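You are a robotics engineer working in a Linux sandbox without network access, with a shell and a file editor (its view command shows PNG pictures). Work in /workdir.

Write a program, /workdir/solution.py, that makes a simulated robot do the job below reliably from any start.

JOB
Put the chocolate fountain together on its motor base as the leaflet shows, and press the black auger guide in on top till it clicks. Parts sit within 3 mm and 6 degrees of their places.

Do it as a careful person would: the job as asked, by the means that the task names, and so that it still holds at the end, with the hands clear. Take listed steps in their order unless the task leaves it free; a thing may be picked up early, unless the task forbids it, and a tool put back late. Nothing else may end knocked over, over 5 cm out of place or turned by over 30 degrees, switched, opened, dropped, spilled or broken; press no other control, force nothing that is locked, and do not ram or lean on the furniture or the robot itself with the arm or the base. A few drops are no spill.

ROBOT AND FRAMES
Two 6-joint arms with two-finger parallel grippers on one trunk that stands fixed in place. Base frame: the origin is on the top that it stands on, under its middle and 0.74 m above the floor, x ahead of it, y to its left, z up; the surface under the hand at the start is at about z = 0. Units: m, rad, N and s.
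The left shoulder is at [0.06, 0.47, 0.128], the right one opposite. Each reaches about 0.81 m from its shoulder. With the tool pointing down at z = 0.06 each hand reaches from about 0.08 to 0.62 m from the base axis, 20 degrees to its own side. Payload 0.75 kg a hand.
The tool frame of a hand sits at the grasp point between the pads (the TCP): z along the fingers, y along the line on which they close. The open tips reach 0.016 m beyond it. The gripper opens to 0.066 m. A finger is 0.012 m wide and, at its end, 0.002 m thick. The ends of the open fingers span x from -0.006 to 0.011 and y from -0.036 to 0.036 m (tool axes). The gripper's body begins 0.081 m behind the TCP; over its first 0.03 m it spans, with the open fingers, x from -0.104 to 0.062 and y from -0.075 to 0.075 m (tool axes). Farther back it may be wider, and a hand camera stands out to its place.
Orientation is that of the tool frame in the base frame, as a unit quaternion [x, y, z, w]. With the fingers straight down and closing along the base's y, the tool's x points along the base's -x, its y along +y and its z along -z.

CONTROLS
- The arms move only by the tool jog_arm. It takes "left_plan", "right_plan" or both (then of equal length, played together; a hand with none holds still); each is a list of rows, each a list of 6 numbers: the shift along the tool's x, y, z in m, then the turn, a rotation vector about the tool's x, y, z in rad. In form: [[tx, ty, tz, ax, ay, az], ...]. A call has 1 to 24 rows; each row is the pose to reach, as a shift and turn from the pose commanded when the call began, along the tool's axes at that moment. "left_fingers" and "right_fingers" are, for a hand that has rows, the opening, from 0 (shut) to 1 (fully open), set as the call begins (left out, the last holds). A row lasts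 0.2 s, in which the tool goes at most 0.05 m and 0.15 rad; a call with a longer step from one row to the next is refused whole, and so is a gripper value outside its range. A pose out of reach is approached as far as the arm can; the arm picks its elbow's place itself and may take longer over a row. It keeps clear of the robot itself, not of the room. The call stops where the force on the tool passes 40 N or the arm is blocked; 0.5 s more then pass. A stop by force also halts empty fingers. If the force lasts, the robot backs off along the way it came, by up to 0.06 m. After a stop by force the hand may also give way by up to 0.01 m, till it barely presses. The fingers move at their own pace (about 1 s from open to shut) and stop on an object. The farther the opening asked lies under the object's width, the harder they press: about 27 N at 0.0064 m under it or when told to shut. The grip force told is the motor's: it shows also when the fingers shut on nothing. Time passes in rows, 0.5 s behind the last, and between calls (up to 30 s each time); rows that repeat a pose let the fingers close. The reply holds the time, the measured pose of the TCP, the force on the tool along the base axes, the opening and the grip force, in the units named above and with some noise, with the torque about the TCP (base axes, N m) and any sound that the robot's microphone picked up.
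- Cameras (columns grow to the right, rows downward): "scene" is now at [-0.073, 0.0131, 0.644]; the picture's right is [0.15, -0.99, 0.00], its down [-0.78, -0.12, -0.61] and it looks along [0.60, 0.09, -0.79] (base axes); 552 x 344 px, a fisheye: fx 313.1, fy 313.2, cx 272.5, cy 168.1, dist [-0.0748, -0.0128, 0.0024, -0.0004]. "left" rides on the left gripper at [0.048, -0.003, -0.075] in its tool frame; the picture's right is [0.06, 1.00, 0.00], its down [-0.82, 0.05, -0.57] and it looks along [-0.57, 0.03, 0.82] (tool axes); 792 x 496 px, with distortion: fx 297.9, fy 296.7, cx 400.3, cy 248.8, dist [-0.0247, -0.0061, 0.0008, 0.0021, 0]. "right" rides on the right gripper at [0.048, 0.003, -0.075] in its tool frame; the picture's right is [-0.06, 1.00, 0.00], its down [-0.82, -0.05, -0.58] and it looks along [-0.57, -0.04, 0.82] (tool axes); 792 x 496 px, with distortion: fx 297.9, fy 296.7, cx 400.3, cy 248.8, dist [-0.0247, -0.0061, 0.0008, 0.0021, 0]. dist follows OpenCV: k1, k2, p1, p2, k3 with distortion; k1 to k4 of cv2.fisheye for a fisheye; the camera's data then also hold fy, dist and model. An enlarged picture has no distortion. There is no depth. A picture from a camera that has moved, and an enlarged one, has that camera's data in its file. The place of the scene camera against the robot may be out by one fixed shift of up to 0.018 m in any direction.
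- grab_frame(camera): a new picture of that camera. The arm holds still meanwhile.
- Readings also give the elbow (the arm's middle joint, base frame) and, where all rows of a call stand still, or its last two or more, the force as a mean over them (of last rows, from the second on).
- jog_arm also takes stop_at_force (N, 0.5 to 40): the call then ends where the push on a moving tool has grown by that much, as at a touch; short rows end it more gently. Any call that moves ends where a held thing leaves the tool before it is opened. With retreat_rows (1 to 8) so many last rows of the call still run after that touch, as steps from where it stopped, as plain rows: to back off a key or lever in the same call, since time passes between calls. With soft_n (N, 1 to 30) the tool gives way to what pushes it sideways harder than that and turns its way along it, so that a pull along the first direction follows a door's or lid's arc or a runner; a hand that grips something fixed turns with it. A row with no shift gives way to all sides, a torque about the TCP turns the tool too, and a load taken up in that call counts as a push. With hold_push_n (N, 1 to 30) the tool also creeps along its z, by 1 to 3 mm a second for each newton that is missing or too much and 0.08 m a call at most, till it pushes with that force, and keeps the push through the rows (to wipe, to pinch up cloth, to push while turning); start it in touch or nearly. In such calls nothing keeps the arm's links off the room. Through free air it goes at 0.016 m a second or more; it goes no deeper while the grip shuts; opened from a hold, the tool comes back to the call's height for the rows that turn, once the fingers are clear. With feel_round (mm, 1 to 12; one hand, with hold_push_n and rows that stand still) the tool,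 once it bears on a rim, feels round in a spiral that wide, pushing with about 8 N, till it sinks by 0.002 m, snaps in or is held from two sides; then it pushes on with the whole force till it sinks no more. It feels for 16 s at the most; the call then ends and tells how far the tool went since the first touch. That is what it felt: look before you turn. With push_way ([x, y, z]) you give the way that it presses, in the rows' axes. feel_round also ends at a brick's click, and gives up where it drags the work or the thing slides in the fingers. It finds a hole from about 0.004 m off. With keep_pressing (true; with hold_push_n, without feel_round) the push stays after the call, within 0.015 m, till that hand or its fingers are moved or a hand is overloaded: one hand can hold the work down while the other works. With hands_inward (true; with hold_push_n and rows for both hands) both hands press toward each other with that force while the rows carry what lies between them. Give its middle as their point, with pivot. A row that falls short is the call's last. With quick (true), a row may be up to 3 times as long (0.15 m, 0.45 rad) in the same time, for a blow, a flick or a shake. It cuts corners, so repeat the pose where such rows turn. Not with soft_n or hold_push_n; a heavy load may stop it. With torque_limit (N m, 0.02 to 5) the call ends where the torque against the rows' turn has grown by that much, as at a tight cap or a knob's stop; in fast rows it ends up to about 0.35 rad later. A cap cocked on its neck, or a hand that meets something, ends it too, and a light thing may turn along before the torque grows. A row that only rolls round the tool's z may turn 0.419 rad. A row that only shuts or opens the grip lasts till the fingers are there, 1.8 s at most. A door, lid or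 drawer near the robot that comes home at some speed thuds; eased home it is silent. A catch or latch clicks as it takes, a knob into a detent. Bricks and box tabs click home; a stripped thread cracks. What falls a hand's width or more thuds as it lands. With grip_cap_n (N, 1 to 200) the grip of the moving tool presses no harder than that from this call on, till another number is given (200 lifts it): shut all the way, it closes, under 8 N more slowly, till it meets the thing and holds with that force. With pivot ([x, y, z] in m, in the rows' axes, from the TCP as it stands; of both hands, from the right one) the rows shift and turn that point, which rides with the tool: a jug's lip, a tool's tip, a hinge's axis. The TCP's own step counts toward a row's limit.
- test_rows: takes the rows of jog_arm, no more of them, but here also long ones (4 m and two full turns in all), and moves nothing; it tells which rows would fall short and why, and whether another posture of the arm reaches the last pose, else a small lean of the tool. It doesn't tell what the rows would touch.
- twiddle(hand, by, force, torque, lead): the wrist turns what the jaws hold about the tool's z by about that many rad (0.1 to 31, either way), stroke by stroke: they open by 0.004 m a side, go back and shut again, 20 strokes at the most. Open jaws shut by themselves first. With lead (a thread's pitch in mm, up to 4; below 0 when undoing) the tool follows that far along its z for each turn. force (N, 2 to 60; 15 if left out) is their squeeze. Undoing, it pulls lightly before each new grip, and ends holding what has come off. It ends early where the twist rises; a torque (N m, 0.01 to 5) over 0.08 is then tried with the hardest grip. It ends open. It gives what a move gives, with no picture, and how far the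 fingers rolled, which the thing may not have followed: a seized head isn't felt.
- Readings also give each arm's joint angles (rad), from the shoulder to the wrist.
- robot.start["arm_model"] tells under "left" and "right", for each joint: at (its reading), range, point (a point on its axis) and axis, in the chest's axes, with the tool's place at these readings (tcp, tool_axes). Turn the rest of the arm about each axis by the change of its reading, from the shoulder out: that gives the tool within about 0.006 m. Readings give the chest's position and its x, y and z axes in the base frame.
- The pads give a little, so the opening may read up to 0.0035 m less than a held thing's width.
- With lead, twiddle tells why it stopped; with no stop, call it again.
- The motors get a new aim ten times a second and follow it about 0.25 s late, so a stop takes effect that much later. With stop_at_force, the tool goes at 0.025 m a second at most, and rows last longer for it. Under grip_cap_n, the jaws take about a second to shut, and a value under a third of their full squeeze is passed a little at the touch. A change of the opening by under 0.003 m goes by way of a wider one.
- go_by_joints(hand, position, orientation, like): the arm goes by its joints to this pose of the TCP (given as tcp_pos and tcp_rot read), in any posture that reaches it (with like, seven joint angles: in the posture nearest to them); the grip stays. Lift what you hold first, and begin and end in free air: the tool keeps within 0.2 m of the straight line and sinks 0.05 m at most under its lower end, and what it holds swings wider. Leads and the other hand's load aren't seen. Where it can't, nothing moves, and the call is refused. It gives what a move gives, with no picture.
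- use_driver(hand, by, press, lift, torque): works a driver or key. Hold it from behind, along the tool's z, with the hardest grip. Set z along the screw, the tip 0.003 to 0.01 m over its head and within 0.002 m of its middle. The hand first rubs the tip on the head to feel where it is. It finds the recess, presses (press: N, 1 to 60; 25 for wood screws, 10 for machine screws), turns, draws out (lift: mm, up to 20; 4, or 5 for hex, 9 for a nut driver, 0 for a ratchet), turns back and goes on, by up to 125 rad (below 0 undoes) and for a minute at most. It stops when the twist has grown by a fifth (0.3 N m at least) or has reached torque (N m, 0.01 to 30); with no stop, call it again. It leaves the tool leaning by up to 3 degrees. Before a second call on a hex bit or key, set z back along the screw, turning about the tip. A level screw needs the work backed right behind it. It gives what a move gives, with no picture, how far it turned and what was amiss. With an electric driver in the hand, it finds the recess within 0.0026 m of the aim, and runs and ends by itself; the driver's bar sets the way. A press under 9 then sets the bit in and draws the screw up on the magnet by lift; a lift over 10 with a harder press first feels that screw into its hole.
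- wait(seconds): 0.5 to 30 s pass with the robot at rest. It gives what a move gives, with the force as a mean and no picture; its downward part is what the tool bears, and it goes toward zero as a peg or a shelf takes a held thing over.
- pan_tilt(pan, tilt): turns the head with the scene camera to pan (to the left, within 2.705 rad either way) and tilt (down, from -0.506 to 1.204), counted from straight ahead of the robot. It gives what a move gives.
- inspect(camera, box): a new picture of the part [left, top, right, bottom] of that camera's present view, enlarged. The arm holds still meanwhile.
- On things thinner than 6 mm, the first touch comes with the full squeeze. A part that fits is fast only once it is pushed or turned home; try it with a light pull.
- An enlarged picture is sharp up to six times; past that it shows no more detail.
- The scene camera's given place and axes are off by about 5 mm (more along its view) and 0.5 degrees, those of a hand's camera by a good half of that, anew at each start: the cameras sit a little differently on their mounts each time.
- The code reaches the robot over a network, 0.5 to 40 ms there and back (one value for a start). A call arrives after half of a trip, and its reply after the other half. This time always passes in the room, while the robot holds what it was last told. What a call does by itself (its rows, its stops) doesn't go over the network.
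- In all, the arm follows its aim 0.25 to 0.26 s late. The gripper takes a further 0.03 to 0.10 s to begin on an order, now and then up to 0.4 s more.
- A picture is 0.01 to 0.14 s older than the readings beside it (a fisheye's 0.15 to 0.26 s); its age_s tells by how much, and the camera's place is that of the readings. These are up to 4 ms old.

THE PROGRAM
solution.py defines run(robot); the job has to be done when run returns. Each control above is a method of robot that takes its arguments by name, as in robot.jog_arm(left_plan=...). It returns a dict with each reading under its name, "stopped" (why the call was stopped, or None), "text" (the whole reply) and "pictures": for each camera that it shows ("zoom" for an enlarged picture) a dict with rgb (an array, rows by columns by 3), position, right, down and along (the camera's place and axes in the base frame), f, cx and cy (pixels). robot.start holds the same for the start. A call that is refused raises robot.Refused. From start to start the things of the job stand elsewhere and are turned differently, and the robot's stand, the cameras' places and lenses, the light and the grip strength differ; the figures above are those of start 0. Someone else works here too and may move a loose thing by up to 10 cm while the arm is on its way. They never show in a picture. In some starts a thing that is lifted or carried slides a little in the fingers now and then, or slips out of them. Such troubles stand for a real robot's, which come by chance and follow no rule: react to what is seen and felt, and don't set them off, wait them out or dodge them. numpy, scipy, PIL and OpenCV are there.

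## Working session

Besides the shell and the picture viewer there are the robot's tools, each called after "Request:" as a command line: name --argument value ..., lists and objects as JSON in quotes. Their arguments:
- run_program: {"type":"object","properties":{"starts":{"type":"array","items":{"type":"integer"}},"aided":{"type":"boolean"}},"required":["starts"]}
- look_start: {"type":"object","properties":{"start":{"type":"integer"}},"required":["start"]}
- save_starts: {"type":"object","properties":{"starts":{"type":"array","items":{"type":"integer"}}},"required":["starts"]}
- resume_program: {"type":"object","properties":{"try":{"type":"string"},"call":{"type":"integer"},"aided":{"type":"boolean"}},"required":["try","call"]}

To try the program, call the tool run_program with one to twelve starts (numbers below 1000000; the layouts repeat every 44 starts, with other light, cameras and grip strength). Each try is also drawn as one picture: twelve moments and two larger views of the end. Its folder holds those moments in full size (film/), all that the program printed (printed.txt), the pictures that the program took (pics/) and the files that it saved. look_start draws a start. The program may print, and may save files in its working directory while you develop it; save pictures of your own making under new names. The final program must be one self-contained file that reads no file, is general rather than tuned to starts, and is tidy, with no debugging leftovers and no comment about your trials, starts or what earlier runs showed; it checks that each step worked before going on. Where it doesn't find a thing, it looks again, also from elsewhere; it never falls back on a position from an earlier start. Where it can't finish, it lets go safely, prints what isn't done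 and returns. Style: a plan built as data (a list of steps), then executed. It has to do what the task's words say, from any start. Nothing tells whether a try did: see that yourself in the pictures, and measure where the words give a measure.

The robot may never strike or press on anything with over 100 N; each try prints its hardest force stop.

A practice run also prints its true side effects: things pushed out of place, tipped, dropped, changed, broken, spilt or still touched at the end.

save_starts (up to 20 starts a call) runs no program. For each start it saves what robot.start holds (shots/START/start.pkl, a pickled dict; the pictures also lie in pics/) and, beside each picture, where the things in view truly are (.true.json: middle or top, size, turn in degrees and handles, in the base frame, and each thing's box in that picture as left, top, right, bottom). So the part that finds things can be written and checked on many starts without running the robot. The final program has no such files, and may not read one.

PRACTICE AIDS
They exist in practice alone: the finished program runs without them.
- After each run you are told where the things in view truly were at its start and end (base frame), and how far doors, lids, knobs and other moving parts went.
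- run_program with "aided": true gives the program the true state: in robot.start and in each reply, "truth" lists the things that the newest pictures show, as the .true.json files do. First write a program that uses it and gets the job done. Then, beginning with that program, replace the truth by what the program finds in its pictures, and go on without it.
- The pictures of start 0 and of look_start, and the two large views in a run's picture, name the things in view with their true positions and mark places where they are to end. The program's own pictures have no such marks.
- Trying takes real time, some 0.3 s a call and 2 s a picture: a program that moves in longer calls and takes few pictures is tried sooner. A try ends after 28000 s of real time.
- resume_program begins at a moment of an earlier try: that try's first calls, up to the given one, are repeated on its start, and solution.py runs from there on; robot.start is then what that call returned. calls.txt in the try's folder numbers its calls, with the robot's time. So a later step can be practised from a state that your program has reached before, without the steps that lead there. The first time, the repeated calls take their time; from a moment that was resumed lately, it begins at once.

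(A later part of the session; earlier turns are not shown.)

View /workdir/v/slips.png

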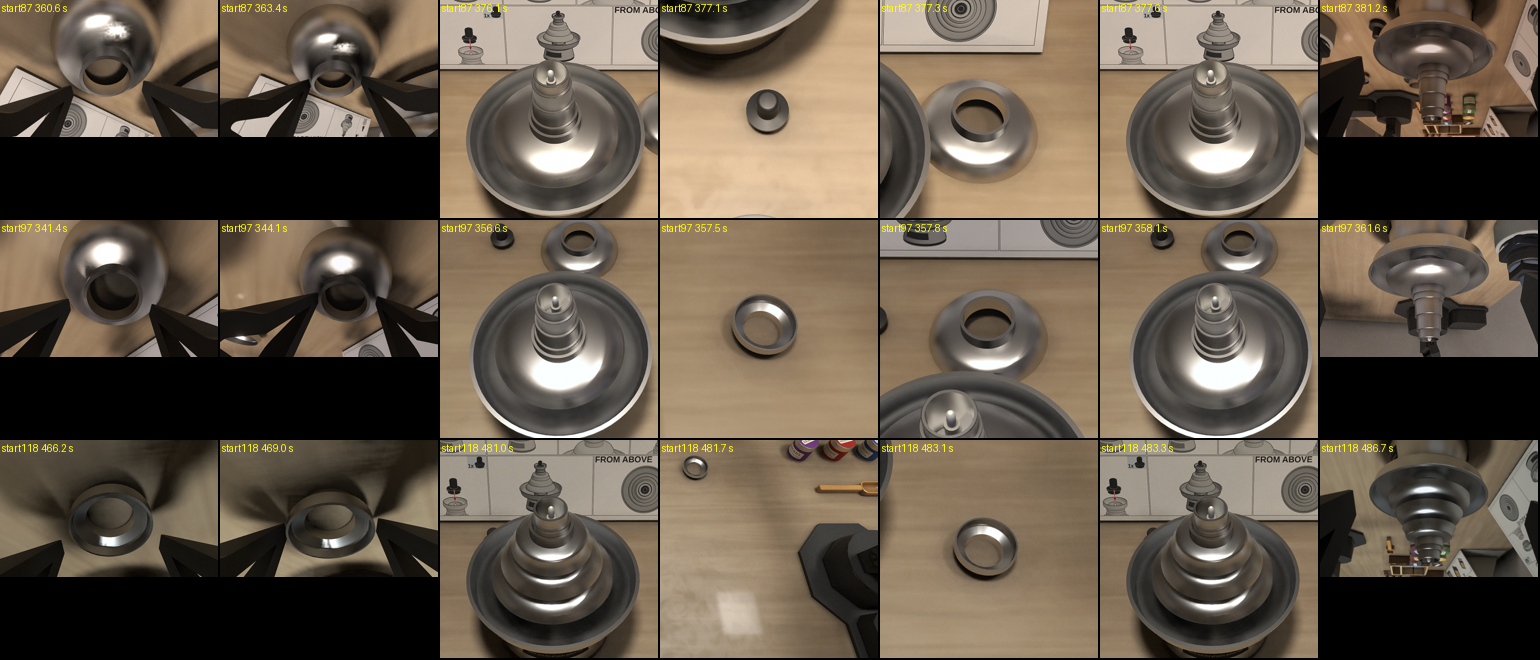

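Request:
run_program --starts '[121,123,124,125,126,127,133,134,135,147]' --aided false

```text
start 121: the program ran to its end; ended at 566 s after 477 calls; force stops 0; side effects: none; picture: runs/077_start121/film.png
truly, at the start (base frame, m): fountain motor base middle [0.176, 0.098, 0.046], turned 175.0 degrees; fountain basin middle [0.39, 0.39, 0.021], turned -90.0 degrees; auger middle [0.199, 0.383, 0.083], turned -60.0 degrees; fountain column middle [0.124, 0.23, 0.074], turned 167.0 degrees; large tier middle [0.41, -0.128, 0.017], turned -94.0 degrees; medium tier middle [0.435, 0.039, 0.017], turned -95.0 degrees; small tier middle [0.195, -0.172, 0.017], turned 52.0 degrees; crown middle [0.319, 0.143, 0.011], turned -168.0 degrees; auger guide middle [0.293, 0.018, 0.017], turned -156.0 degrees; purple tea tin middle [0.345, -0.29, 0.03], turned -65.0 degrees; green tea tin middle [0.435, -0.29, 0.03], turned -92.0 degrees; auger stand middle [0.199, 0.383, 0.015], turned -60.0 degrees; leaflet middle [0.619, 0.16, 0.133], turned -90.0 degrees; red tea tin middle [0.345, -0.375, 0.03], turned -74.0 degrees; yellow tea tin middle [0.435, -0.375, 0.03], turned -101.0 degrees; tea scoop middle [0.245, -0.38, 0.009], turned -90.0 degrees
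truly, at the end (base frame, m): fountain motor base middle [0.176, 0.098, 0.046], turned 175.0 degrees; fountain basin middle [0.177, 0.099, 0.083], turned -134.0 degrees; auger middle [0.177, 0.098, 0.145], turned -81.0 degrees; fountain column middle [0.177, 0.099, 0.14], turned -60.0 degrees; large tier middle [0.177, 0.099, 0.124], turned -77.0 degrees; medium tier middle [0.178, 0.099, 0.15], turned -124.0 degrees; small tier middle [0.178, 0.099, 0.176], turned 24.0 degrees; crown middle [0.177, 0.099, 0.211], turned 177.0 degrees; auger guide middle [0.177, 0.099, 0.223], turned -169.0 degrees; red tea tin middle [0.345, -0.375, 0.03], turned -74.0 degrees; purple tea tin middle [0.345, -0.29, 0.03], turned -65.0 degrees; auger stand middle [0.199, 0.383, 0.015], turned -60.0 degrees; tea scoop middle [0.245, -0.38, 0.009], turned -90.0 degrees; blue tea tin middle [0.345, -0.46, 0.03], turned -83.0 degrees; yellow tea tin middle [0.435, -0.375, 0.03], turned -101.0 degrees; green tea tin middle [0.435, -0.29, 0.03], turned -92.0 degrees
Done: all parts sit in their places, and the auger guide has clicked.

start 123: the program ran to its end; ended at 670 s after 574 calls; force stops 0; side effects: none; picture: runs/077_start123/film.png
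truly, at the start (base frame, m): fountain motor base middle [0.227, 0.196, 0.046], turned -21.0 degrees; fountain basin middle [0.431, 0.477, 0.021], turned -168.0 degrees; auger middle [0.156, 0.348, 0.083], turned -91.0 degrees; fountain column middle [0.12, 0.045, 0.074], turned 34.0 degrees; large tier middle [0.472, -0.2, 0.017], turned -102.0 degrees; medium tier middle [0.428, 0.025, 0.017], turned -87.0 degrees; small tier middle [0.143, -0.264, 0.017], turned -67.0 degrees; crown middle [0.165, -0.149, 0.011], turned 154.0 degrees; auger guide middle [0.361, 0.225, 0.017], turned 107.0 degrees; auger stand middle [0.156, 0.348, 0.015], turned -91.0 degrees; purple tea tin middle [0.345, -0.34, 0.03], turned -65.0 degrees; leaflet middle [0.619, 0.11, 0.133], turned -90.0 degrees; green tea tin middle [0.435, -0.34, 0.03], turned -92.0 degrees
truly, at the end (base frame, m): fountain motor base middle [0.227, 0.196, 0.046], turned -20.0 degrees; fountain basin middle [0.227, 0.196, 0.083], turned 128.0 degrees; fountain column middle [0.228, 0.196, 0.14], turned 4.0 degrees; large tier middle [0.228, 0.195, 0.124], turned 158.0 degrees; medium tier middle [0.228, 0.196, 0.15], turned -129.0 degrees; small tier middle [0.228, 0.195, 0.176], turned -121.0 degrees; crown middle [0.227, 0.196, 0.211], turned 97.0 degrees; auger guide middle [0.228, 0.196, 0.223], turned 112.0 degrees; purple tea tin middle [0.345, -0.34, 0.03], turned -65.0 degrees; auger stand middle [0.157, 0.349, 0.015], turned -91.0 degrees; red tea tin middle [0.345, -0.425, 0.03], turned -74.0 degrees; green tea tin middle [0.435, -0.34, 0.03], turned -92.0 degrees; tea scoop middle [0.245, -0.43, 0.009], turned -90.0 degrees; yellow tea tin middle [0.435, -0.425, 0.03], turned -101.0 degrees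; blue tea tin middle [0.345, -0.51, 0.03], turned -83.0 degrees; black tea tin middle [0.435, -0.51, 0.03], turned -110.0 degrees
Trouble: the basin isn't where it was.
Done: all parts sit in their places, and the auger guide has clicked.

start 124: the program ran to its end; ended at 617 s after 521 calls; force stops 0; side effects: none; picture: runs/077_start124/film.png
truly, at the start (base frame, m): fountain motor base middle [0.403, 0.074, 0.046], turned -38.0 degrees; fountain basin middle [0.389, 0.305, 0.021], turned 5.0 degrees; auger middle [0.225, 0.239, 0.083], turned -95.0 degrees; fountain column middle [0.118, 0.194, 0.074], turned 105.0 degrees; large tier middle [0.377, -0.302, 0.017], turned 81.0 degrees; medium tier middle [0.421, -0.115, 0.017], turned -103.0 degrees; small tier middle [0.139, -0.277, 0.017], turned 73.0 degrees; crown middle [0.137, -0.015, 0.011], turned 7.0 degrees; auger guide middle [0.242, 0.153, 0.017], turned -65.0 degrees; auger stand middle [0.225, 0.239, 0.015], turned -95.0 degrees; leaflet middle [0.619, 0.01, 0.133], turned -90.0 degrees; purple tea tin middle [0.345, -0.44, 0.03], turned -65.0 degrees; green tea tin middle [0.435, -0.44, 0.03], turned -92.0 degrees
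truly, at the end (base frame, m): fountain motor base middle [0.403, 0.074, 0.046], turned -38.0 degrees; fountain basin middle [0.403, 0.074, 0.083], turned -40.0 degrees; auger middle [0.403, 0.074, 0.145], turned -93.0 degrees; fountain column middle [0.404, 0.075, 0.14], turned 89.0 degrees; large tier middle [0.404, 0.075, 0.124], turned -175.0 degrees; medium tier middle [0.404, 0.075, 0.15], turned -80.0 degrees; small tier middle [0.404, 0.075, 0.176], turned -33.0 degrees; crown middle [0.404, 0.075, 0.211], turned 34.0 degrees; auger guide middle [0.404, 0.075, 0.223], turned -54.0 degrees; purple tea tin middle [0.345, -0.44, 0.03], turned -65.0 degrees; green tea tin middle [0.435, -0.44, 0.03], turned -92.0 degrees; auger stand middle [0.225, 0.239, 0.015], turned -95.0 degrees; red tea tin middle [0.345, -0.525, 0.03], turned -74.0 degrees; yellow tea tin middle [0.435, -0.525, 0.03], turned -101.0 degrees; tea scoop middle [0.245, -0.53, 0.009], turned -90.0 degrees; blue tea tin middle [0.345, -0.61, 0.03], turned -83.0 degrees
Done: all parts sit in their places, and the auger guide has clicked.

start 125: the program ran to its end; ended at 687 s after 555 calls; force stops 0; side effects: none; picture: runs/077_start125/film.png
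truly, at the start (base frame, m): fountain motor base middle [0.383, 0.048, 0.046], turned 169.0 degrees; fountain basin middle [0.394, 0.257, 0.021], turned -92.0 degrees; auger middle [0.148, 0.275, 0.083], turned -110.0 degrees; fountain column middle [0.187, 0.171, 0.074], turned 33.0 degrees; large tier middle [0.466, -0.31, 0.017], turned -98.0 degrees; medium tier middle [0.42, -0.141, 0.017], turned -102.0 degrees; small tier middle [0.158, -0.039, 0.017], turned 24.0 degrees; crown middle [0.18, -0.21, 0.011], turned -143.0 degrees; auger guide middle [0.234, -0.313, 0.017], turned 155.0 degrees; purple tea tin middle [0.345, -0.44, 0.03], turned -65.0 degrees; leaflet middle [0.619, 0.01, 0.133], turned -90.0 degrees; green tea tin middle [0.435, -0.44, 0.03], turned -92.0 degrees; auger stand middle [0.148, 0.275, 0.015], turned -110.0 degrees; red tea tin middle [0.345, -0.525, 0.03], turned -74.0 degrees; yellow tea tin middle [0.435, -0.525, 0.03], turned -101.0 degrees; tea scoop middle [0.245, -0.53, 0.009], turned -90.0 degrees
truly, at the end (base frame, m): fountain motor base middle [0.384, 0.048, 0.046], turned 169.0 degrees; fountain basin middle [0.384, 0.049, 0.083], turned -106.0 degrees; fountain column middle [0.384, 0.049, 0.14], turned 102.0 degrees; large tier middle [0.385, 0.049, 0.124], turned -10.0 degrees; medium tier middle [0.384, 0.049, 0.15], turned -117.0 degrees; small tier middle [0.385, 0.049, 0.176], turned 37.0 degrees; crown middle [0.384, 0.049, 0.211], turned -114.0 degrees; auger guide middle [0.384, 0.049, 0.223], turned 126.0 degrees; purple tea tin middle [0.345, -0.44, 0.03], turned -65.0 degrees; green tea tin middle [0.435, -0.44, 0.03], turned -92.0 degrees; red tea tin middle [0.345, -0.525, 0.03], turned -74.0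 degrees; auger stand middle [0.147, 0.275, 0.015], turned -110.0 degrees; yellow tea tin middle [0.435, -0.525, 0.03], turned -101.0 degrees; tea scoop middle [0.245, -0.53, 0.009], turned -90.0 degrees; blue tea tin middle [0.345, -0.61, 0.03], turned -83.0 degrees; black tea tin middle [0.435, -0.61, 0.03], turned -110.0 degrees
Done: all parts sit in their places, and the auger guide has clicked.

start 126: the program ran to its end; ended at 782 s after 639 calls; force stops 0; side effects: none; picture: runs/077_start126/film.png
truly, at the start (base frame, m): fountain motor base middle [0.308, 0.023, 0.046], turned -99.0 degrees; fountain basin middle [0.392, 0.259, 0.021], turned -94.0 degrees; auger middle [0.149, 0.282, 0.083], turned -122.0 degrees; fountain column middle [0.076, 0.125, 0.074], turned 64.0 degrees; large tier middle [0.46, -0.29, 0.017], turned -100.0 degrees; medium tier middle [0.411, -0.126, 0.017], turned -81.0 degrees; small tier middle [0.103, -0.268, 0.017], turned 172.0 degrees; crown middle [0.211, -0.185, 0.011], turned 51.0 degrees; auger guide middle [0.106, -0.021, 0.017], turned 134.0 degrees; purple tea tin middle [0.345, -0.44, 0.03], turned -65.0 degrees; leaflet middle [0.617, 0.027, 0.133], turned -90.0 degrees; green tea tin middle [0.435, -0.44, 0.03], turned -92.0 degrees; red tea tin middle [0.345, -0.525, 0.03], turned -74.0 degrees; yellow tea tin middle [0.435, -0.525, 0.03], turned -101.0 degrees; tea scoop middle [0.245, -0.53, 0.009], turned -90.0 degrees; auger stand middle [0.149, 0.282, 0.015], turned -122.0 degrees
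truly, at the end (base frame, m): fountain motor base middle [0.308, 0.023, 0.046], turned -99.0 degrees; fountain basin middle [0.308, 0.023, 0.083], turned -123.0 degrees; fountain column middle [0.309, 0.022, 0.14], turned 48.0 degrees; large tier middle [0.309, 0.022, 0.124], turned -54.0 degrees; medium tier middle [0.308, 0.022, 0.15], turned -57.0 degrees; small tier middle [0.308, 0.023, 0.176], turned -158.0 degrees; crown middle [0.308, 0.022, 0.211], turned 51.0 degrees; auger guide middle [0.309, 0.022, 0.223], turned 124.0 degrees; purple tea tin middle [0.345, -0.44, 0.03], turned -65.0 degrees; green tea tin middle [0.435, -0.44, 0.03], turned -92.0 degrees; red tea tin middle [0.345, -0.525, 0.03], turned -74.0 degrees; auger stand middle [0.146, 0.282, 0.015], turned -122.0 degrees; tea scoop middle [0.245, -0.53, 0.009], turned -90.0 degrees; yellow tea tin middle [0.435, -0.525, 0.03], turned -101.0 degrees; blue tea tin middle [0.345, -0.61, 0.03], turned -83.0 degrees; black tea tin middle [0.435, -0.61, 0.03], turned -110.0 degrees
Trouble: the right arm didn't get there: stopped in row 9 (right hand): the held thing left the tool; the commanded pose is now the measured one.
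Trouble: the medium tier isn't where it was.
Trouble: the right arm didn't get there: stopped in row 8 (right hand): the held thing left the tool; the commanded pose is now the measured one.
Trouble: the auger guide isn't where it was.
Done: all parts sit in their places, and the auger guide has clicked.

start 127: the program ran to its end; ended at 618 s after 528 calls; force stops 0; side effects: none; picture: runs/077_start127/film.png
truly, at the start (base frame, m): fountain motor base middle [0.321, 0.027, 0.046], turned -90.0 degrees; fountain basin middle [0.389, 0.304, 0.021], turned -86.0 degrees; auger middle [0.219, 0.173, 0.083], turned -101.0 degrees; fountain column middle [0.162, -0.059, 0.074], turned 136.0 degrees; large tier middle [0.47, -0.309, 0.017], turned -96.0 degrees; medium tier middle [0.404, -0.132, 0.017], turned -95.0 degrees; small tier middle [0.14, -0.252, 0.017], turned 178.0 degrees; crown middle [0.247, -0.258, 0.011], turned -151.0 degrees; auger guide middle [0.263, -0.143, 0.017], turned 166.0 degrees; auger stand middle [0.219, 0.173, 0.015], turned -101.0 degrees; purple tea tin middle [0.345, -0.44, 0.03], turned -65.0 degrees; leaflet middle [0.619, 0.01, 0.133], turned -90.0 degrees; green tea tin middle [0.435, -0.44, 0.03], turned -92.0 degrees; red tea tin middle [0.345, -0.525, 0.03], turned -74.0 degrees; tea scoop middle [0.245, -0.53, 0.009], turned -90.0 degrees; yellow tea tin middle [0.435, -0.525, 0.03], turned -101.0 degrees
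truly, at the end (base frame, m): fountain motor base middle [0.321, 0.027, 0.046], turned -90.0 degrees; fountain basin middle [0.322, 0.027, 0.083], turned -116.0 degrees; auger middle [0.321, 0.027, 0.145], turned -116.0 degrees; fountain column middle [0.322, 0.026, 0.14], turned 153.0 degrees; large tier middle [0.322, 0.027, 0.124], turned -62.0 degrees; medium tier middle [0.322, 0.027, 0.15], turned -75.0 degrees; small tier middle [0.322, 0.026, 0.176], turned -146.0 degrees; crown middle [0.322, 0.027, 0.211], turned -24.0 degrees; auger guide middle [0.322, 0.026, 0.223], turned -164.0 degrees; purple tea tin middle [0.345, -0.44, 0.03], turned -65.0 degrees; green tea tin middle [0.435, -0.44, 0.03], turned -92.0 degrees; red tea tin middle [0.345, -0.525, 0.03], turned -74.0 degrees; yellow tea tin middle [0.435, -0.525, 0.03], turned -101.0 degrees; tea scoop middle [0.245, -0.53, 0.009], turned -90.0 degrees; auger stand middle [0.219, 0.173, 0.015], turned -101.0 degrees; blue tea tin middle [0.345, -0.61, 0.03], turned -83.0 degrees
Trouble: the crown isn't where it was.
Done: all parts sit in their places, and the auger guide has clicked.

start 133: the program ran to its end; ended at 585 s after 493 calls; force stops 0; side effects: none; picture: runs/077_start133/film.png
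truly, at the start (base frame, m): fountain motor base middle [0.249, 0.137, 0.046], turned -98.0 degrees; fountain basin middle [0.296, 0.355, 0.021], turned -92.0 degrees; auger middle [-0.007, 0.261, 0.083], turned -110.0 degrees; fountain column middle [0.063, 0.103, 0.074], turned 116.0 degrees; large tier middle [0.293, -0.177, 0.017], turned -101.0 degrees; medium tier middle [0.34, -0.015, 0.017], turned -90.0 degrees; small tier middle [0.137, -0.195, 0.017], turned 5.0 degrees; crown middle [0.111, -0.023, 0.011], turned 39.0 degrees; auger guide middle [0.139, 0.3, 0.017], turned -133.0 degrees; leaflet middle [0.517, 0.1, 0.133], turned -90.0 degrees; green tea tin middle [0.335, -0.34, 0.03], turned -92.0 degrees; purple tea tin middle [0.245, -0.34, 0.03], turned -65.0 degrees; auger stand middle [-0.007, 0.261, 0.015], turned -110.0 degrees
truly, at the end (base frame, m): fountain motor base middle [0.249, 0.136, 0.046], turned -98.0 degrees; fountain basin middle [0.249, 0.136, 0.083], turned -121.0 degrees; fountain column middle [0.249, 0.136, 0.14], turned 149.0 degrees; large tier middle [0.25, 0.135, 0.124], turned -117.0 degrees; medium tier middle [0.249, 0.135, 0.15], turned -45.0 degrees; small tier middle [0.249, 0.136, 0.176], turned 4.0 degrees; crown middle [0.249, 0.135, 0.211], turned 39.0 degrees; auger guide middle [0.249, 0.136, 0.223], turned 16.0 degrees; green tea tin middle [0.335, -0.34, 0.03], turned -92.0 degrees; purple tea tin middle [0.245, -0.34, 0.03], turned -65.0 degrees; yellow tea tin middle [0.335, -0.425, 0.03], turned -101.0 degrees; red tea tin middle [0.245, -0.425, 0.03], turned -74.0 degrees; black tea tin middle [0.335, -0.51, 0.03], turned -110.0 degrees; blue tea tin middle [0.245, -0.51, 0.03], turned -83.0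 degrees; tea scoop middle [0.145, -0.43, 0.009], turned -90.0 degrees; leaflet middle [0.517, 0.1, 0.133], turned -90.0 degrees
Done: all parts sit in their places, and the auger guide has clicked.

start 134: the program ran to its end; ended at 671 s after 549 calls; force stops 0; side effects: none; picture: runs/077_start134/film.png
truly, at the start (base frame, m): fountain motor base middle [0.37, 0.057, 0.046], turned 84.0 degrees; fountain basin middle [0.405, 0.26, 0.021], turned -90.0 degrees; auger middle [0.116, 0.252, 0.083], turned -111.0 degrees; fountain column middle [0.141, 0.023, 0.074], turned 159.0 degrees; large tier middle [0.402, -0.285, 0.017], turned -103.0 degrees; medium tier middle [0.413, -0.104, 0.017], turned -90.0 degrees; small tier middle [0.133, -0.301, 0.017], turned 97.0 degrees; crown middle [0.248, -0.166, 0.011], turned -164.0 degrees; auger guide middle [0.228, 0.014, 0.017], turned 66.0 degrees; purple tea tin middle [0.345, -0.44, 0.03], turned -65.0 degrees; green tea tin middle [0.435, -0.44, 0.03], turned -92.0 degrees; leaflet middle [0.617, -0.006, 0.133], turned -90.0 degrees; auger stand middle [0.116, 0.252, 0.015], turned -111.0 degrees; red tea tin middle [0.345, -0.525, 0.03], turned -74.0 degrees; yellow tea tin middle [0.435, -0.525, 0.03], turned -101.0 degrees; tea scoop middle [0.245, -0.53, 0.009], turned -90.0 degrees
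truly, at the end (base frame, m): fountain motor base middle [0.371, 0.057, 0.046], turned 84.0 degrees; fountain basin middle [0.371, 0.057, 0.083], turned -122.0 degrees; fountain column middle [0.371, 0.056, 0.14], turned -170.0 degrees; large tier middle [0.372, 0.057, 0.124], turned -58.0 degrees; medium tier middle [0.372, 0.056, 0.15], turned -75.0 degrees; small tier middle [0.371, 0.056, 0.176], turned -5.0 degrees; crown middle [0.371, 0.056, 0.211], turned -155.0 degrees; auger guide middle [0.371, 0.056, 0.223], turned 79.0 degrees; purple tea tin middle [0.345, -0.44, 0.03], turned -65.0 degrees; green tea tin middle [0.435, -0.44, 0.03], turned -92.0 degrees; red tea tin middle [0.345, -0.525, 0.03], turned -74.0 degrees; yellow tea tin middle [0.435, -0.525, 0.03], turned -101.0 degrees; tea scoop middle [0.245, -0.53, 0.009], turned -90.0 degrees; auger stand middle [0.118, 0.248, 0.015], turned -112.0 degrees; blue tea tin middle [0.345, -0.61, 0.03], turned -83.0 degrees; black tea tin middle [0.435, -0.61, 0.03], turned -110.0 degrees
Trouble: the auger guide isn't where it was.
Done: all parts sit in their places, and the auger guide has clicked.

start 135: the program ran to its end; ended at 617 s after 502 calls; force stops 0; side effects: none; picture: runs/077_start135/film.png
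truly, at the start (base frame, m): fountain motor base middle [0.223, 0.036, 0.046], turned 176.0 degrees; fountain basin middle [0.383, 0.26, 0.021], turned -87.0 degrees; auger middle [0.164, 0.197, 0.083], turned -112.0 degrees; fountain column middle [0.381, 0.01, 0.074], turned -124.0 degrees; large tier middle [0.497, -0.316, 0.017], turned -11.0 degrees; medium tier middle [0.413, -0.122, 0.017], turned -94.0 degrees; small tier middle [0.272, -0.251, 0.017], turned 114.0 degrees; crown middle [0.041, -0.138, 0.011], turned 175.0 degrees; auger guide middle [0.269, -0.122, 0.017], turned -78.0 degrees; purple tea tin middle [0.345, -0.44, 0.03], turned -65.0 degrees; green tea tin middle [0.435, -0.44, 0.03], turned -92.0 degrees; auger stand middle [0.164, 0.197, 0.015], turned -112.0 degrees; leaflet middle [0.619, 0.01, 0.133], turned -90.0 degrees; red tea tin middle [0.345, -0.525, 0.03], turned -74.0 degrees; yellow tea tin middle [0.435, -0.525, 0.03], turned -101.0 degrees; tea scoop middle [0.245, -0.53, 0.009], turned -90.0 degrees
truly, at the end (base frame, m): fountain motor base middle [0.224, 0.036, 0.046], turned 176.0 degrees; fountain basin middle [0.224, 0.037, 0.083], turned -116.0 degrees; auger middle [0.224, 0.036, 0.145], turned -118.0 degrees; fountain column middle [0.224, 0.037, 0.14], turned -141.0 degrees; large tier middle [0.224, 0.037, 0.124], turned 30.0 degrees; medium tier middle [0.224, 0.037, 0.15], turned -84.0 degrees; small tier middle [0.224, 0.036, 0.176], turned 130.0 degrees; crown middle [0.224, 0.036, 0.211], turned -168.0 degrees; auger guide middle [0.224, 0.037, 0.223], turned -49.0 degrees; purple tea tin middle [0.345, -0.44, 0.03], turned -65.0 degrees; green tea tin middle [0.435, -0.44, 0.03], turned -92.0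 degrees; red tea tin middle [0.345, -0.525, 0.03], turned -74.0 degrees; tea scoop middle [0.245, -0.53, 0.009], turned -90.0 degrees; auger stand middle [0.163, 0.194, 0.015], turned -111.0 degrees; yellow tea tin middle [0.435, -0.525, 0.03], turned -101.0 degrees; blue tea tin middle [0.345, -0.61, 0.03], turned -83.0 degrees
Done: all parts sit in their places, and the auger guide has clicked.

start 147: the program ran to its end; ended at 653 s after 532 calls; force stops 0; side effects: none; picture: runs/077_start147/film.png
truly, at the start (base frame, m): fountain motor base middle [0.302, 0.109, 0.046], turned -89.0 degrees; fountain basin middle [0.387, 0.37, 0.021], turned -97.0 degrees; auger middle [0.214, 0.334, 0.083], turned -98.0 degrees; fountain column middle [0.076, 0.094, 0.074], turned 98.0 degrees; large tier middle [0.369, -0.195, 0.017], turned -74.0 degrees; medium tier middle [0.44, -0.015, 0.017], turned -90.0 degrees; small tier middle [0.151, -0.131, 0.017], turned -123.0 degrees; crown middle [0.304, -0.055, 0.011], turned -101.0 degrees; auger guide middle [0.192, 0.18, 0.017], turned -6.0 degrees; auger stand middle [0.214, 0.334, 0.015], turned -98.0 degrees; leaflet middle [0.619, 0.11, 0.133], turned -90.0 degrees; purple tea tin middle [0.345, -0.34, 0.03], turned -65.0 degrees; green tea tin middle [0.435, -0.34, 0.03], turned -92.0 degrees; red tea tin middle [0.345, -0.425, 0.03], turned -74.0 degrees; yellow tea tin middle [0.435, -0.425, 0.03], turned -101.0 degrees
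truly, at the end (base frame, m): fountain motor base middle [0.302, 0.109, 0.046], turned -89.0 degrees; fountain basin middle [0.303, 0.109, 0.083], turned -125.0 degrees; auger middle [0.302, 0.108, 0.145], turned -71.0 degrees; fountain column middle [0.303, 0.109, 0.14], turned 132.0 degrees; large tier middle [0.303, 0.109, 0.124], turned -73.0 degrees; medium tier middle [0.303, 0.109, 0.15], turned -59.0 degrees; small tier middle [0.303, 0.109, 0.176], turned -107.0 degrees; crown middle [0.303, 0.109, 0.211], turned -177.0 degrees; auger guide middle [0.303, 0.109, 0.223], turned -56.0 degrees; purple tea tin middle [0.345, -0.34, 0.03], turned -65.0 degrees; red tea tin middle [0.345, -0.425, 0.03], turned -74.0 degrees; auger stand middle [0.213, 0.337, 0.015], turned -98.0 degrees; green tea tin middle [0.435, -0.34, 0.03], turned -92.0 degrees; yellow tea tin middle [0.435, -0.425, 0.03], turned -101.0 degrees; tea scoop middle [0.245, -0.43, 0.009], turned -90.0 degrees; blue tea tin middle [0.345, -0.51, 0.03], turned -83.0 degrees
Done: all parts sit in their places, and the auger guide has clicked.
```

Request:
run_program --starts '[148,151,152,161,220,227,232,234,238,244]' --aided false

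```text
start 148: the program ran to its end; ended at 724 s after 594 calls; force stops 0; side effects: none; picture: runs/078_start148/film.png
truly, at the start (base frame, m): fountain motor base middle [0.351, 0.021, 0.046], turned -94.0 degrees; fountain basin middle [0.397, 0.246, 0.021], turned -87.0 degrees; auger middle [0.234, 0.311, 0.083], turned -97.0 degrees; fountain column middle [0.231, 0.181, 0.074], turned 12.0 degrees; large tier middle [0.419, -0.287, 0.017], turned 81.0 degrees; medium tier middle [0.434, -0.125, 0.017], turned -88.0 degrees; small tier middle [0.123, -0.274, 0.017], turned -60.0 degrees; crown middle [0.197, 0.036, 0.011], turned -112.0 degrees; auger guide middle [0.129, 0.129, 0.017], turned -117.0 degrees; auger stand middle [0.234, 0.311, 0.015], turned -97.0 degrees; purple tea tin middle [0.345, -0.44, 0.03], turned -65.0 degrees; leaflet middle [0.619, 0.01, 0.133], turned -90.0 degrees; green tea tin middle [0.435, -0.44, 0.03], turned -92.0 degrees; red tea tin middle [0.345, -0.525, 0.03], turned -74.0 degrees; yellow tea tin middle [0.435, -0.525, 0.03], turned -101.0 degrees; tea scoop middle [0.245, -0.53, 0.009], turned -90.0 degrees
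truly, at the end (base frame, m): fountain motor base middle [0.351, 0.021, 0.046], turned -94.0 degrees; fountain basin middle [0.352, 0.022, 0.083], turned -115.0 degrees; auger middle [0.351, 0.022, 0.145], turned -92.0 degrees; fountain column middle [0.352, 0.022, 0.14], turned -3.0 degrees; large tier middle [0.352, 0.023, 0.124], turned 101.0 degrees; medium tier middle [0.352, 0.023, 0.15], turned -87.0 degrees; small tier middle [0.351, 0.022, 0.176], turned -161.0 degrees; crown middle [0.351, 0.022, 0.211], turned -139.0 degrees; auger guide middle [0.352, 0.022, 0.223], turned -161.0 degrees; purple tea tin middle [0.345, -0.44, 0.03], turned -65.0 degrees; auger stand middle [0.232, 0.311, 0.015], turned -97.0 degrees; green tea tin middle [0.435, -0.44, 0.03], turned -92.0 degrees; red tea tin middle [0.345, -0.525, 0.03], turned -74.0 degrees; yellow tea tin middle [0.435, -0.525, 0.03], turned -101.0 degrees; tea scoop middle [0.245, -0.53, 0.009], turned -90.0 degrees; blue tea tin middle [0.345, -0.61, 0.03], turned -83.0 degrees
Trouble: the basin isn't where it was.
Done: all parts sit in their places, and the auger guide has clicked.

start 151: the program ran to its end; ended at 694 s after 548 calls; force stops 0; side effects: none; picture: runs/078_start151/film.png
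truly, at the start (base frame, m): fountain motor base middle [0.3, 0.08, 0.046], turned -76.0 degrees; fountain basin middle [0.337, 0.335, 0.021], turned -95.0 degrees; auger middle [0.153, 0.289, 0.083], turned -106.0 degrees; fountain column middle [0.048, 0.331, 0.074], turned 13.0 degrees; large tier middle [0.42, -0.247, 0.017], turned -95.0 degrees; medium tier middle [0.365, -0.085, 0.017], turned -88.0 degrees; small tier middle [0.236, -0.237, 0.017], turned 9.0 degrees; crown middle [0.233, -0.064, 0.011], turned -99.0 degrees; auger guide middle [0.157, -0.025, 0.017], turned -28.0 degrees; yellow tea tin middle [0.385, -0.475, 0.03], turned -101.0 degrees; green tea tin middle [0.385, -0.39, 0.03], turned -92.0 degrees; black tea tin middle [0.385, -0.56, 0.03], turned -110.0 degrees; red tea tin middle [0.295, -0.475, 0.03], turned -74.0 degrees; purple tea tin middle [0.295, -0.39, 0.03], turned -65.0 degrees; blue tea tin middle [0.295, -0.56, 0.03], turned -83.0 degrees; leaflet middle [0.569, 0.06, 0.133], turned -90.0 degrees
truly, at the end (base frame, m): fountain motor base middle [0.3, 0.08, 0.046], turned -76.0 degrees; fountain basin middle [0.3, 0.08, 0.083], turned -131.0 degrees; auger middle [0.3, 0.08, 0.145], turned -60.0 degrees; fountain column middle [0.301, 0.08, 0.14], turned -105.0 degrees; large tier middle [0.301, 0.08, 0.124], turned -60.0 degrees; medium tier middle [0.301, 0.08, 0.15], turned -76.0 degrees; small tier middle [0.301, 0.08, 0.176], turned 24.0 degrees; crown middle [0.301, 0.08, 0.211], turned -173.0 degrees; auger guide middle [0.301, 0.08, 0.223], turned 35.0 degrees; purple tea tin middle [0.295, -0.39, 0.03], turned -65.0 degrees; green tea tin middle [0.385, -0.39, 0.03], turned -92.0 degrees; red tea tin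 middle [0.295, -0.475, 0.03], turned -74.0 degrees; yellow tea tin middle [0.385, -0.475, 0.03], turned -101.0 degrees; auger stand middle [0.153, 0.289, 0.015], turned -106.0 degrees; tea scoop middle [0.195, -0.48, 0.009], turned -90.0 degrees; blue tea tin middle [0.295, -0.56, 0.03], turned -83.0 degrees
Done: all parts sit in their places, and the auger guide has clicked.

start 152: the program ran to its end; ended at 640 s after 527 calls; force stops 0; side effects: none; picture: runs/078_start152/film.png
truly, at the start (base frame, m): fountain motor base middle [0.251, -0.026, 0.046], turned -111.0 degrees; fountain basin middle [0.402, 0.249, 0.021], turned -89.0 degrees; auger middle [0.2, 0.288, 0.083], turned -109.0 degrees; fountain column middle [0.237, 0.141, 0.074], turned -105.0 degrees; large tier middle [0.406, -0.278, 0.017], turned 2.0 degrees; medium tier middle [0.443, -0.107, 0.017], turned -92.0 degrees; small tier middle [0.069, -0.186, 0.017], turned -16.0 degrees; crown middle [0.281, -0.356, 0.011], turned -103.0 degrees; auger guide middle [0.381, 0.063, 0.017], turned 71.0 degrees; purple tea tin middle [0.345, -0.44, 0.03], turned -65.0 degrees; auger stand middle [0.2, 0.288, 0.015], turned -109.0 degrees; green tea tin middle [0.435, -0.44, 0.03], turned -92.0 degrees; leaflet middle [0.619, 0.01, 0.133], turned -90.0 degrees; red tea tin middle [0.345, -0.525, 0.03], turned -74.0 degrees; yellow tea tin middle [0.435, -0.525, 0.03], turned -101.0 degrees; tea scoop middle [0.245, -0.53, 0.009], turned -90.0 degrees
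truly, at the end (base frame, m): fountain motor base middle [0.251, -0.026, 0.046], turned -111.0 degrees; fountain basin middle [0.251, -0.027, 0.083], turned -136.0 degrees; auger middle [0.251, -0.026, 0.145], turned -70.0 degrees; fountain column middle [0.251, -0.027, 0.14], turned -102.0 degrees; large tier middle [0.252, -0.026, 0.124], turned 32.0 degrees; medium tier middle [0.251, -0.026, 0.15], turned -47.0 degrees; small tier middle [0.251, -0.027, 0.176], turned 2.0 degrees; crown middle [0.251, -0.027, 0.211], turned -71.0 degrees; auger guide middle [0.251, -0.027, 0.223], turned 88.0 degrees; purple tea tin middle [0.345, -0.44, 0.03], turned -65.0 degrees; green tea tin middle [0.435, -0.44, 0.03], turned -92.0 degrees; auger stand middle [0.199, 0.288, 0.015], turned -109.0 degrees; red tea tin middle [0.345, -0.525, 0.03], turned -74.0 degrees; tea scoop middle [0.245, -0.53, 0.009], turned -90.0 degrees; yellow tea tin middle [0.435, -0.525, 0.03], turned -101.0 degrees; blue tea tin middle [0.345, -0.61, 0.03], turned -83.0 degrees
Done: all parts sit in their places, and the auger guide has clicked.

start 161: the program ran to its end; ended at 652 s after 541 calls; force stops 0; side effects: none; picture: runs/078_start161/film.png
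truly, at the start (base frame, m): fountain motor base middle [0.339, 0.041, 0.046], turned -99.0 degrees; fountain basin middle [0.387, 0.255, 0.021], turned -90.0 degrees; auger middle [0.092, 0.22, 0.083], turned -110.0 degrees; fountain column middle [0.193, -0.026, 0.074], turned -177.0 degrees; large tier middle [0.428, -0.274, 0.017], turned -91.0 degrees; medium tier middle [0.44, -0.115, 0.017], turned -90.0 degrees; small tier middle [0.287, -0.335, 0.017], turned 85.0 degrees; crown middle [0.111, -0.065, 0.011], turned 11.0 degrees; auger guide middle [0.28, -0.088, 0.017], turned -81.0 degrees; purple tea tin middle [0.345, -0.44, 0.03], turned -65.0 degrees; leaflet middle [0.619, 0.01, 0.133], turned -90.0 degrees; green tea tin middle [0.435, -0.44, 0.03], turned -92.0 degrees; red tea tin middle [0.345, -0.525, 0.03], turned -74.0 degrees; auger stand middle [0.092, 0.22, 0.015], turned -110.0 degrees; yellow tea tin middle [0.435, -0.525, 0.03], turned -101.0 degrees; tea scoop middle [0.245, -0.53, 0.009], turned -90.0 degrees
truly, at the end (base frame, m): fountain motor base middle [0.339, 0.041, 0.046], turned -99.0 degrees; fountain basin middle [0.34, 0.041, 0.083], turned -119.0 degrees; fountain column middle [0.34, 0.042, 0.14], turned -161.0 degrees; large tier middle [0.34, 0.042, 0.124], turned -58.0 degrees; medium tier middle [0.339, 0.042, 0.15], turned -56.0 degrees; small tier middle [0.34, 0.043, 0.176], turned -134.0 degrees; crown middle [0.34, 0.042, 0.211], turned 47.0 degrees; auger guide middle [0.34, 0.042, 0.223], turned -62.0 degrees; purple tea tin middle [0.345, -0.44, 0.03], turned -65.0 degrees; green tea tin middle [0.435, -0.44, 0.03], turned -92.0 degrees; red tea tin middle [0.345, -0.525, 0.03], turned -74.0 degrees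; yellow tea tin middle [0.435, -0.525, 0.03], turned -101.0 degrees; tea scoop middle [0.245, -0.53, 0.009], turned -90.0 degrees; blue tea tin middle [0.345, -0.61, 0.03], turned -83.0 degrees; auger stand middle [0.091, 0.216, 0.015], turned -110.0 degrees; black tea tin middle [0.435, -0.61, 0.03], turned -110.0 degrees
Done: all parts sit in their places, and the auger guide has clicked.

start 220: the program ran to its end; ended at 625 s after 521 calls; force stops 0; side effects: none; picture: runs/078_start220/film.png
truly, at the start (base frame, m): fountain motor base middle [0.295, 0.151, 0.046], turned -89.0 degrees; fountain basin middle [0.399, 0.388, 0.021], turned -87.0 degrees; auger middle [0.159, 0.272, 0.083], turned -104.0 degrees; fountain column middle [0.139, 0.089, 0.074], turned -140.0 degrees; large tier middle [0.413, -0.192, 0.017], turned 14.0 degrees; medium tier middle [0.431, -0.009, 0.017], turned -101.0 degrees; small tier middle [0.166, -0.171, 0.017], turned 79.0 degrees; crown middle [0.225, -0.042, 0.011], turned -163.0 degrees; auger guide middle [0.412, 0.185, 0.017], turned -71.0 degrees; auger stand middle [0.159, 0.272, 0.015], turned -104.0 degrees; leaflet middle [0.619, 0.11, 0.133], turned -90.0 degrees; purple tea tin middle [0.345, -0.34, 0.03], turned -65.0 degrees; green tea tin middle [0.435, -0.34, 0.03], turned -92.0 degrees
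truly, at the end (base frame, m): fountain motor base middle [0.295, 0.151, 0.046], turned -89.0 degrees; fountain basin middle [0.295, 0.152, 0.083], turned -132.0 degrees; auger middle [0.295, 0.151, 0.145], turned -116.0 degrees; fountain column middle [0.295, 0.152, 0.14], turned -114.0 degrees; large tier middle [0.295, 0.152, 0.124], turned 134.0 degrees; medium tier middle [0.296, 0.152, 0.15], turned -86.0 degrees; small tier middle [0.295, 0.152, 0.176], turned 93.0 degrees; crown middle [0.295, 0.152, 0.211], turned -164.0 degrees; auger guide middle [0.295, 0.152, 0.223], turned 20.0 degrees; purple tea tin middle [0.345, -0.34, 0.03], turned -65.0 degrees; red tea tin middle [0.345, -0.425, 0.03], turned -74.0 degrees; green tea tin middle [0.435, -0.34, 0.03], turned -92.0 degrees; auger stand middle [0.159, 0.27, 0.015], turned -104.0 degrees; yellow tea tin middle [0.435, -0.425, 0.03], turned -101.0 degrees; tea scoop middle [0.245, -0.43, 0.009], turned -90.0 degrees; blue tea tin middle [0.345, -0.51, 0.03], turned -83.0 degrees
Done: all parts sit in their places, and the auger guide has clicked.

start 227: the program ran to its end; ended at 647 s after 524 calls; force stops 0; side effects: none; picture: runs/078_start227/film.png
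truly, at the start (base frame, m): fountain motor base middle [0.183, -0.067, 0.046], turned -163.0 degrees; fountain basin middle [0.381, 0.229, 0.021], turned -91.0 degrees; auger middle [0.177, 0.242, 0.083], turned -57.0 degrees; fountain column middle [0.186, 0.117, 0.074], turned -132.0 degrees; large tier middle [0.409, -0.3, 0.017], turned 104.0 degrees; medium tier middle [0.441, -0.107, 0.017], turned -82.0 degrees; small tier middle [0.176, -0.337, 0.017], turned -1.0 degrees; crown middle [0.047, -0.156, 0.011], turned -88.0 degrees; auger guide middle [0.227, -0.236, 0.017], turned 101.0 degrees; purple tea tin middle [0.345, -0.44, 0.03], turned -65.0 degrees; red tea tin middle [0.345, -0.525, 0.03], turned -74.0 degrees; green tea tin middle [0.435, -0.44, 0.03], turned -92.0 degrees; tea scoop middle [0.245, -0.53, 0.009], turned -90.0 degrees; auger stand middle [0.177, 0.242, 0.015], turned -57.0 degrees; yellow tea tin middle [0.435, -0.525, 0.03], turned -101.0 degrees; blue tea tin middle [0.345, -0.61, 0.03], turned -83.0 degrees
truly, at the end (base frame, m): fountain motor base middle [0.184, -0.066, 0.046], turned -163.0 degrees; fountain basin middle [0.184, -0.065, 0.083], turned -141.0 degrees; fountain column middle [0.184, -0.065, 0.14], turned -135.0 degrees; large tier middle [0.184, -0.064, 0.124], turned 149.0 degrees; medium tier middle [0.184, -0.065, 0.15], turned -51.0 degrees; small tier middle [0.183, -0.064, 0.176], turned -45.0 degrees; crown middle [0.184, -0.065, 0.211], turned -12.0 degrees; auger guide middle [0.184, -0.065, 0.223], turned 41.0 degrees; purple tea tin middle [0.345, -0.44, 0.03], turned -65.0 degrees; green tea tin middle [0.435, -0.44, 0.03], turned -92.0 degrees; red tea tin middle [0.345, -0.525, 0.03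], turned -74.0 degrees; auger stand middle [0.176, 0.243, 0.015], turned -57.0 degrees; tea scoop middle [0.245, -0.53, 0.009], turned -90.0 degrees; yellow tea tin middle [0.435, -0.525, 0.03], turned -101.0 degrees; blue tea tin middle [0.345, -0.61, 0.03], turned -83.0 degrees; black tea tin middle [0.435, -0.61, 0.03], turned -110.0 degrees
Done: all parts sit in their places, and the auger guide has clicked.

start 232: the program ran to its end; ended at 606 s after 517 calls; force stops 0; side effects: none; picture: runs/078_start232/film.png
truly, at the start (base frame, m): fountain motor base middle [0.233, -0.016, 0.046], turned -10.0 degrees; fountain basin middle [0.403, 0.274, 0.021], turned -89.0 degrees; auger middle [0.182, 0.271, 0.083], turned -63.0 degrees; fountain column middle [0.375, 0.005, 0.074], turned -159.0 degrees; large tier middle [0.442, -0.311, 0.017], turned -87.0 degrees; medium tier middle [0.421, -0.145, 0.017], turned -90.0 degrees; small tier middle [0.3, -0.275, 0.017], turned -80.0 degrees; crown middle [0.124, -0.199, 0.011], turned -11.0 degrees; auger guide middle [0.374, 0.094, 0.017], turned -153.0 degrees; auger stand middle [0.182, 0.271, 0.015], turned -63.0 degrees; purple tea tin middle [0.345, -0.44, 0.03], turned -65.0 degrees; leaflet middle [0.619, 0.01, 0.133], turned -90.0 degrees; green tea tin middle [0.435, -0.44, 0.03], turned -92.0 degrees; red tea tin middle [0.345, -0.525, 0.03], turned -74.0 degrees; tea scoop middle [0.245, -0.53, 0.009], turned -90.0 degrees; yellow tea tin middle [0.435, -0.525, 0.03], turned -101.0 degrees
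truly, at the end (base frame, m): fountain motor base middle [0.233, -0.016, 0.046], turned -10.0 degrees; fountain basin middle [0.234, -0.016, 0.083], turned -134.0 degrees; auger middle [0.233, -0.016, 0.145], turned -9.0 degrees; fountain column middle [0.234, -0.015, 0.14], turned -143.0 degrees; large tier middle [0.234, -0.015, 0.124], turned -41.0 degrees; medium tier middle [0.234, -0.015, 0.15], turned -40.0 degrees; small tier middle [0.234, -0.015, 0.176], turned -34.0 degrees; crown middle [0.233, -0.015, 0.211], turned 15.0 degrees; auger guide middle [0.234, -0.015, 0.223], turned 177.0 degrees; purple tea tin middle [0.345, -0.44, 0.03], turned -65.0 degrees; auger stand middle [0.182, 0.27, 0.015], turned -63.0 degrees; green tea tin middle [0.435, -0.44, 0.03], turned -92.0 degrees; red tea tin middle [0.345, -0.525, 0.03], turned -74.0 degrees; tea scoop middle [0.245, -0.53, 0.009], turned -90.0 degrees; yellow tea tin middle [0.435, -0.525, 0.03], turned -101.0 degrees; blue tea tin middle [0.345, -0.61, 0.03], turned -83.0 degrees
Trouble: the right arm didn't get there: stopped in row 9 (right hand): the held thing left the tool; the commanded pose is now the measured one.
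Done: all parts sit in their places, and the auger guide has clicked.

start 234: the program ran to its end; ended at 648 s after 553 calls; force stops 0; side effects: none; picture: runs/078_start234/film.png
truly, at the start (base frame, m): fountain motor base middle [0.344, 0.176, 0.046], turned 5.0 degrees; fountain basin middle [0.385, 0.395, 0.021], turned -87.0 degrees; auger middle [0.209, 0.365, 0.083], turned -107.0 degrees; fountain column middle [0.137, 0.136, 0.074], turned -56.0 degrees; large tier middle [0.347, -0.247, 0.017], turned -71.0 degrees; medium tier middle [0.368, -0.003, 0.017], turned -118.0 degrees; small tier middle [0.103, -0.268, 0.017], turned 3.0 degrees; crown middle [0.125, -0.062, 0.011], turned 77.0 degrees; auger guide middle [0.246, 0.006, 0.017], turned -67.0 degrees; leaflet middle [0.569, 0.06, 0.133], turned -90.0 degrees; auger stand middle [0.209, 0.365, 0.015], turned -107.0 degrees; purple tea tin middle [0.295, -0.39, 0.03], turned -65.0 degrees; green tea tin middle [0.385, -0.39, 0.03], turned -92.0 degrees
truly, at the end (base frame, m): fountain motor base middle [0.344, 0.176, 0.046], turned 5.0 degrees; fountain basin middle [0.344, 0.175, 0.083], turned -121.0 degrees; auger middle [0.344, 0.176, 0.145], turned -73.0 degrees; fountain column middle [0.345, 0.175, 0.14], turned -27.0 degrees; large tier middle [0.345, 0.175, 0.124], turned -45.0 degrees; medium tier middle [0.344, 0.175, 0.15], turned -107.0 degrees; small tier middle [0.345, 0.175, 0.176], turned 14.0 degrees; crown middle [0.344, 0.175, 0.211], turned 102.0 degrees; auger guide middle [0.345, 0.175, 0.223], turned -62.0 degrees; purple tea tin middle [0.295, -0.39, 0.03], turned -65.0 degrees; green tea tin middle [0.385, -0.39, 0.03], turned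 -92.0 degrees; auger stand middle [0.209, 0.367, 0.015], turned -107.0 degrees; red tea tin middle [0.295, -0.475, 0.03], turned -74.0 degrees; yellow tea tin middle [0.385, -0.475, 0.03], turned -101.0 degrees; tea scoop middle [0.195, -0.48, 0.009], turned -90.0 degrees; blue tea tin middle [0.295, -0.56, 0.03], turned -83.0 degrees
Trouble: the auger guide isn't where it was.
Done: all parts sit in their places, and the auger guide has clicked.

start 238: the program ran to its end; ended at 697 s after 588 calls; force stops 0; side effects: none; picture: runs/078_start238/film.png
truly, at the start (base frame, m): fountain motor base middle [0.261, 0.021, 0.046], turned 70.0 degrees; fountain basin middle [0.392, 0.339, 0.021], turned -89.0 degrees; auger middle [0.203, 0.409, 0.083], turned -109.0 degrees; fountain column middle [0.065, 0.204, 0.074], turned 138.0 degrees; large tier middle [0.432, -0.194, 0.017], turned -86.0 degrees; medium tier middle [0.436, 0.001, 0.017], turned -85.0 degrees; small tier middle [0.289, -0.161, 0.017], turned -178.0 degrees; crown middle [0.394, 0.186, 0.011], turned 10.0 degrees; auger guide middle [0.101, -0.105, 0.017], turned -61.0 degrees; black tea tin middle [0.435, -0.51, 0.03], turned -110.0 degrees; yellow tea tin middle [0.435, -0.425, 0.03], turned -101.0 degrees; blue tea tin middle [0.345, -0.51, 0.03], turned -83.0 degrees; red tea tin middle [0.345, -0.425, 0.03], turned -74.0 degrees; green tea tin middle [0.435, -0.34, 0.03], turned -92.0 degrees; purple tea tin middle [0.345, -0.34, 0.03], turned -65.0 degrees; tea scoop middle [0.245, -0.43, 0.009], turned -90.0 degrees
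truly, at the end (base frame, m): fountain motor base middle [0.261, 0.021, 0.046], turned 70.0 degrees; fountain basin middle [0.262, 0.022, 0.083], turned -152.0 degrees; auger middle [0.261, 0.021, 0.145], turned -125.0 degrees; fountain column middle [0.262, 0.022, 0.14], turned 123.0 degrees; large tier middle [0.262, 0.022, 0.124], turned -52.0 degrees; medium tier middle [0.262, 0.022, 0.15], turned -114.0 degrees; small tier middle [0.262, 0.022, 0.176], turned -143.0 degrees; crown middle [0.262, 0.022, 0.211], turned -49.0 degrees; auger guide middle [0.262, 0.022, 0.223], turned -24.0 degrees; purple tea tin middle [0.345, -0.34, 0.03], turned -65.0 degrees; red tea tin middle [0.345, -0.425, 0.03], turned -74.0 degrees; green tea tin middle [0.435, -0.34, 0.03], turned -92.0 degrees; auger stand middle [0.202, 0.409, 0.015], turned -109.0 degrees; tea scoop middle [0.245, -0.43, 0.009], turned -90.0 degrees; yellow tea tin middle [0.435, -0.425, 0.03], turned -101.0 degrees; blue tea tin middle [0.345, -0.51, 0.03], turned -83.0 degrees
Trouble: the basin isn't where it was.
Trouble: the left arm didn't get there: stopped in row 6 (left hand): the held thing left the tool; the commanded pose is now the measured one.
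Done: all parts sit in their places, and the auger guide has clicked.

start 244: the program ran to its end; ended at 609 s after 509 calls; force stops 0; side effects: none; picture: runs/078_start244/film.png
truly, at the start (base frame, m): fountain motor base middle [0.332, 0.119, 0.046], turned 14.0 degrees; fountain basin middle [0.418, 0.409, 0.021], turned -86.0 degrees; auger middle [0.181, 0.342, 0.083], turned -105.0 degrees; fountain column middle [0.089, 0.154, 0.074], turned 100.0 degrees; large tier middle [0.471, -0.26, 0.017], turned -97.0 degrees; medium tier middle [0.42, -0.049, 0.017], turned -85.0 degrees; small tier middle [0.258, -0.232, 0.017], turned -92.0 degrees; crown middle [0.161, 0.025, 0.011], turned 30.0 degrees; auger guide middle [0.304, -0.024, 0.017], turned 71.0 degrees; auger stand middle [0.181, 0.342, 0.015], turned -105.0 degrees; leaflet middle [0.616, 0.061, 0.133], turned -90.0 degrees; purple tea tin middle [0.345, -0.39, 0.03], turned -65.0 degrees; green tea tin middle [0.435, -0.39, 0.03], turned -92.0 degrees
truly, at the end (base frame, m): fountain motor base middle [0.332, 0.119, 0.046], turned 14.0 degrees; fountain basin middle [0.332, 0.12, 0.083], turned -128.0 degrees; auger middle [0.332, 0.119, 0.145], turned -88.0 degrees; fountain column middle [0.332, 0.12, 0.14], turned -154.0 degrees; large tier middle [0.333, 0.12, 0.124], turned -6.0 degrees; medium tier middle [0.333, 0.12, 0.15], turned -147.0 degrees; small tier middle [0.332, 0.12, 0.176], turned -77.0 degrees; crown middle [0.332, 0.12, 0.211], turned 29.0 degrees; auger guide middle [0.332, 0.12, 0.223], turned -7.0 degrees; purple tea tin middle [0.345, -0.39, 0.03], turned -65.0 degrees; auger stand middle [0.183, 0.342, 0.015], turned -105.0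 degrees; green tea tin middle [0.435, -0.39, 0.03], turned -92.0 degrees; red tea tin middle [0.345, -0.475, 0.03], turned -74.0 degrees; yellow tea tin middle [0.435, -0.475, 0.03], turned -101.0 degrees; tea scoop middle [0.245, -0.48, 0.009], turned -90.0 degrees; blue tea tin middle [0.345, -0.56, 0.03], turned -83.0 degrees
Done: all parts sit in their places, and the auger guide has clicked.
```

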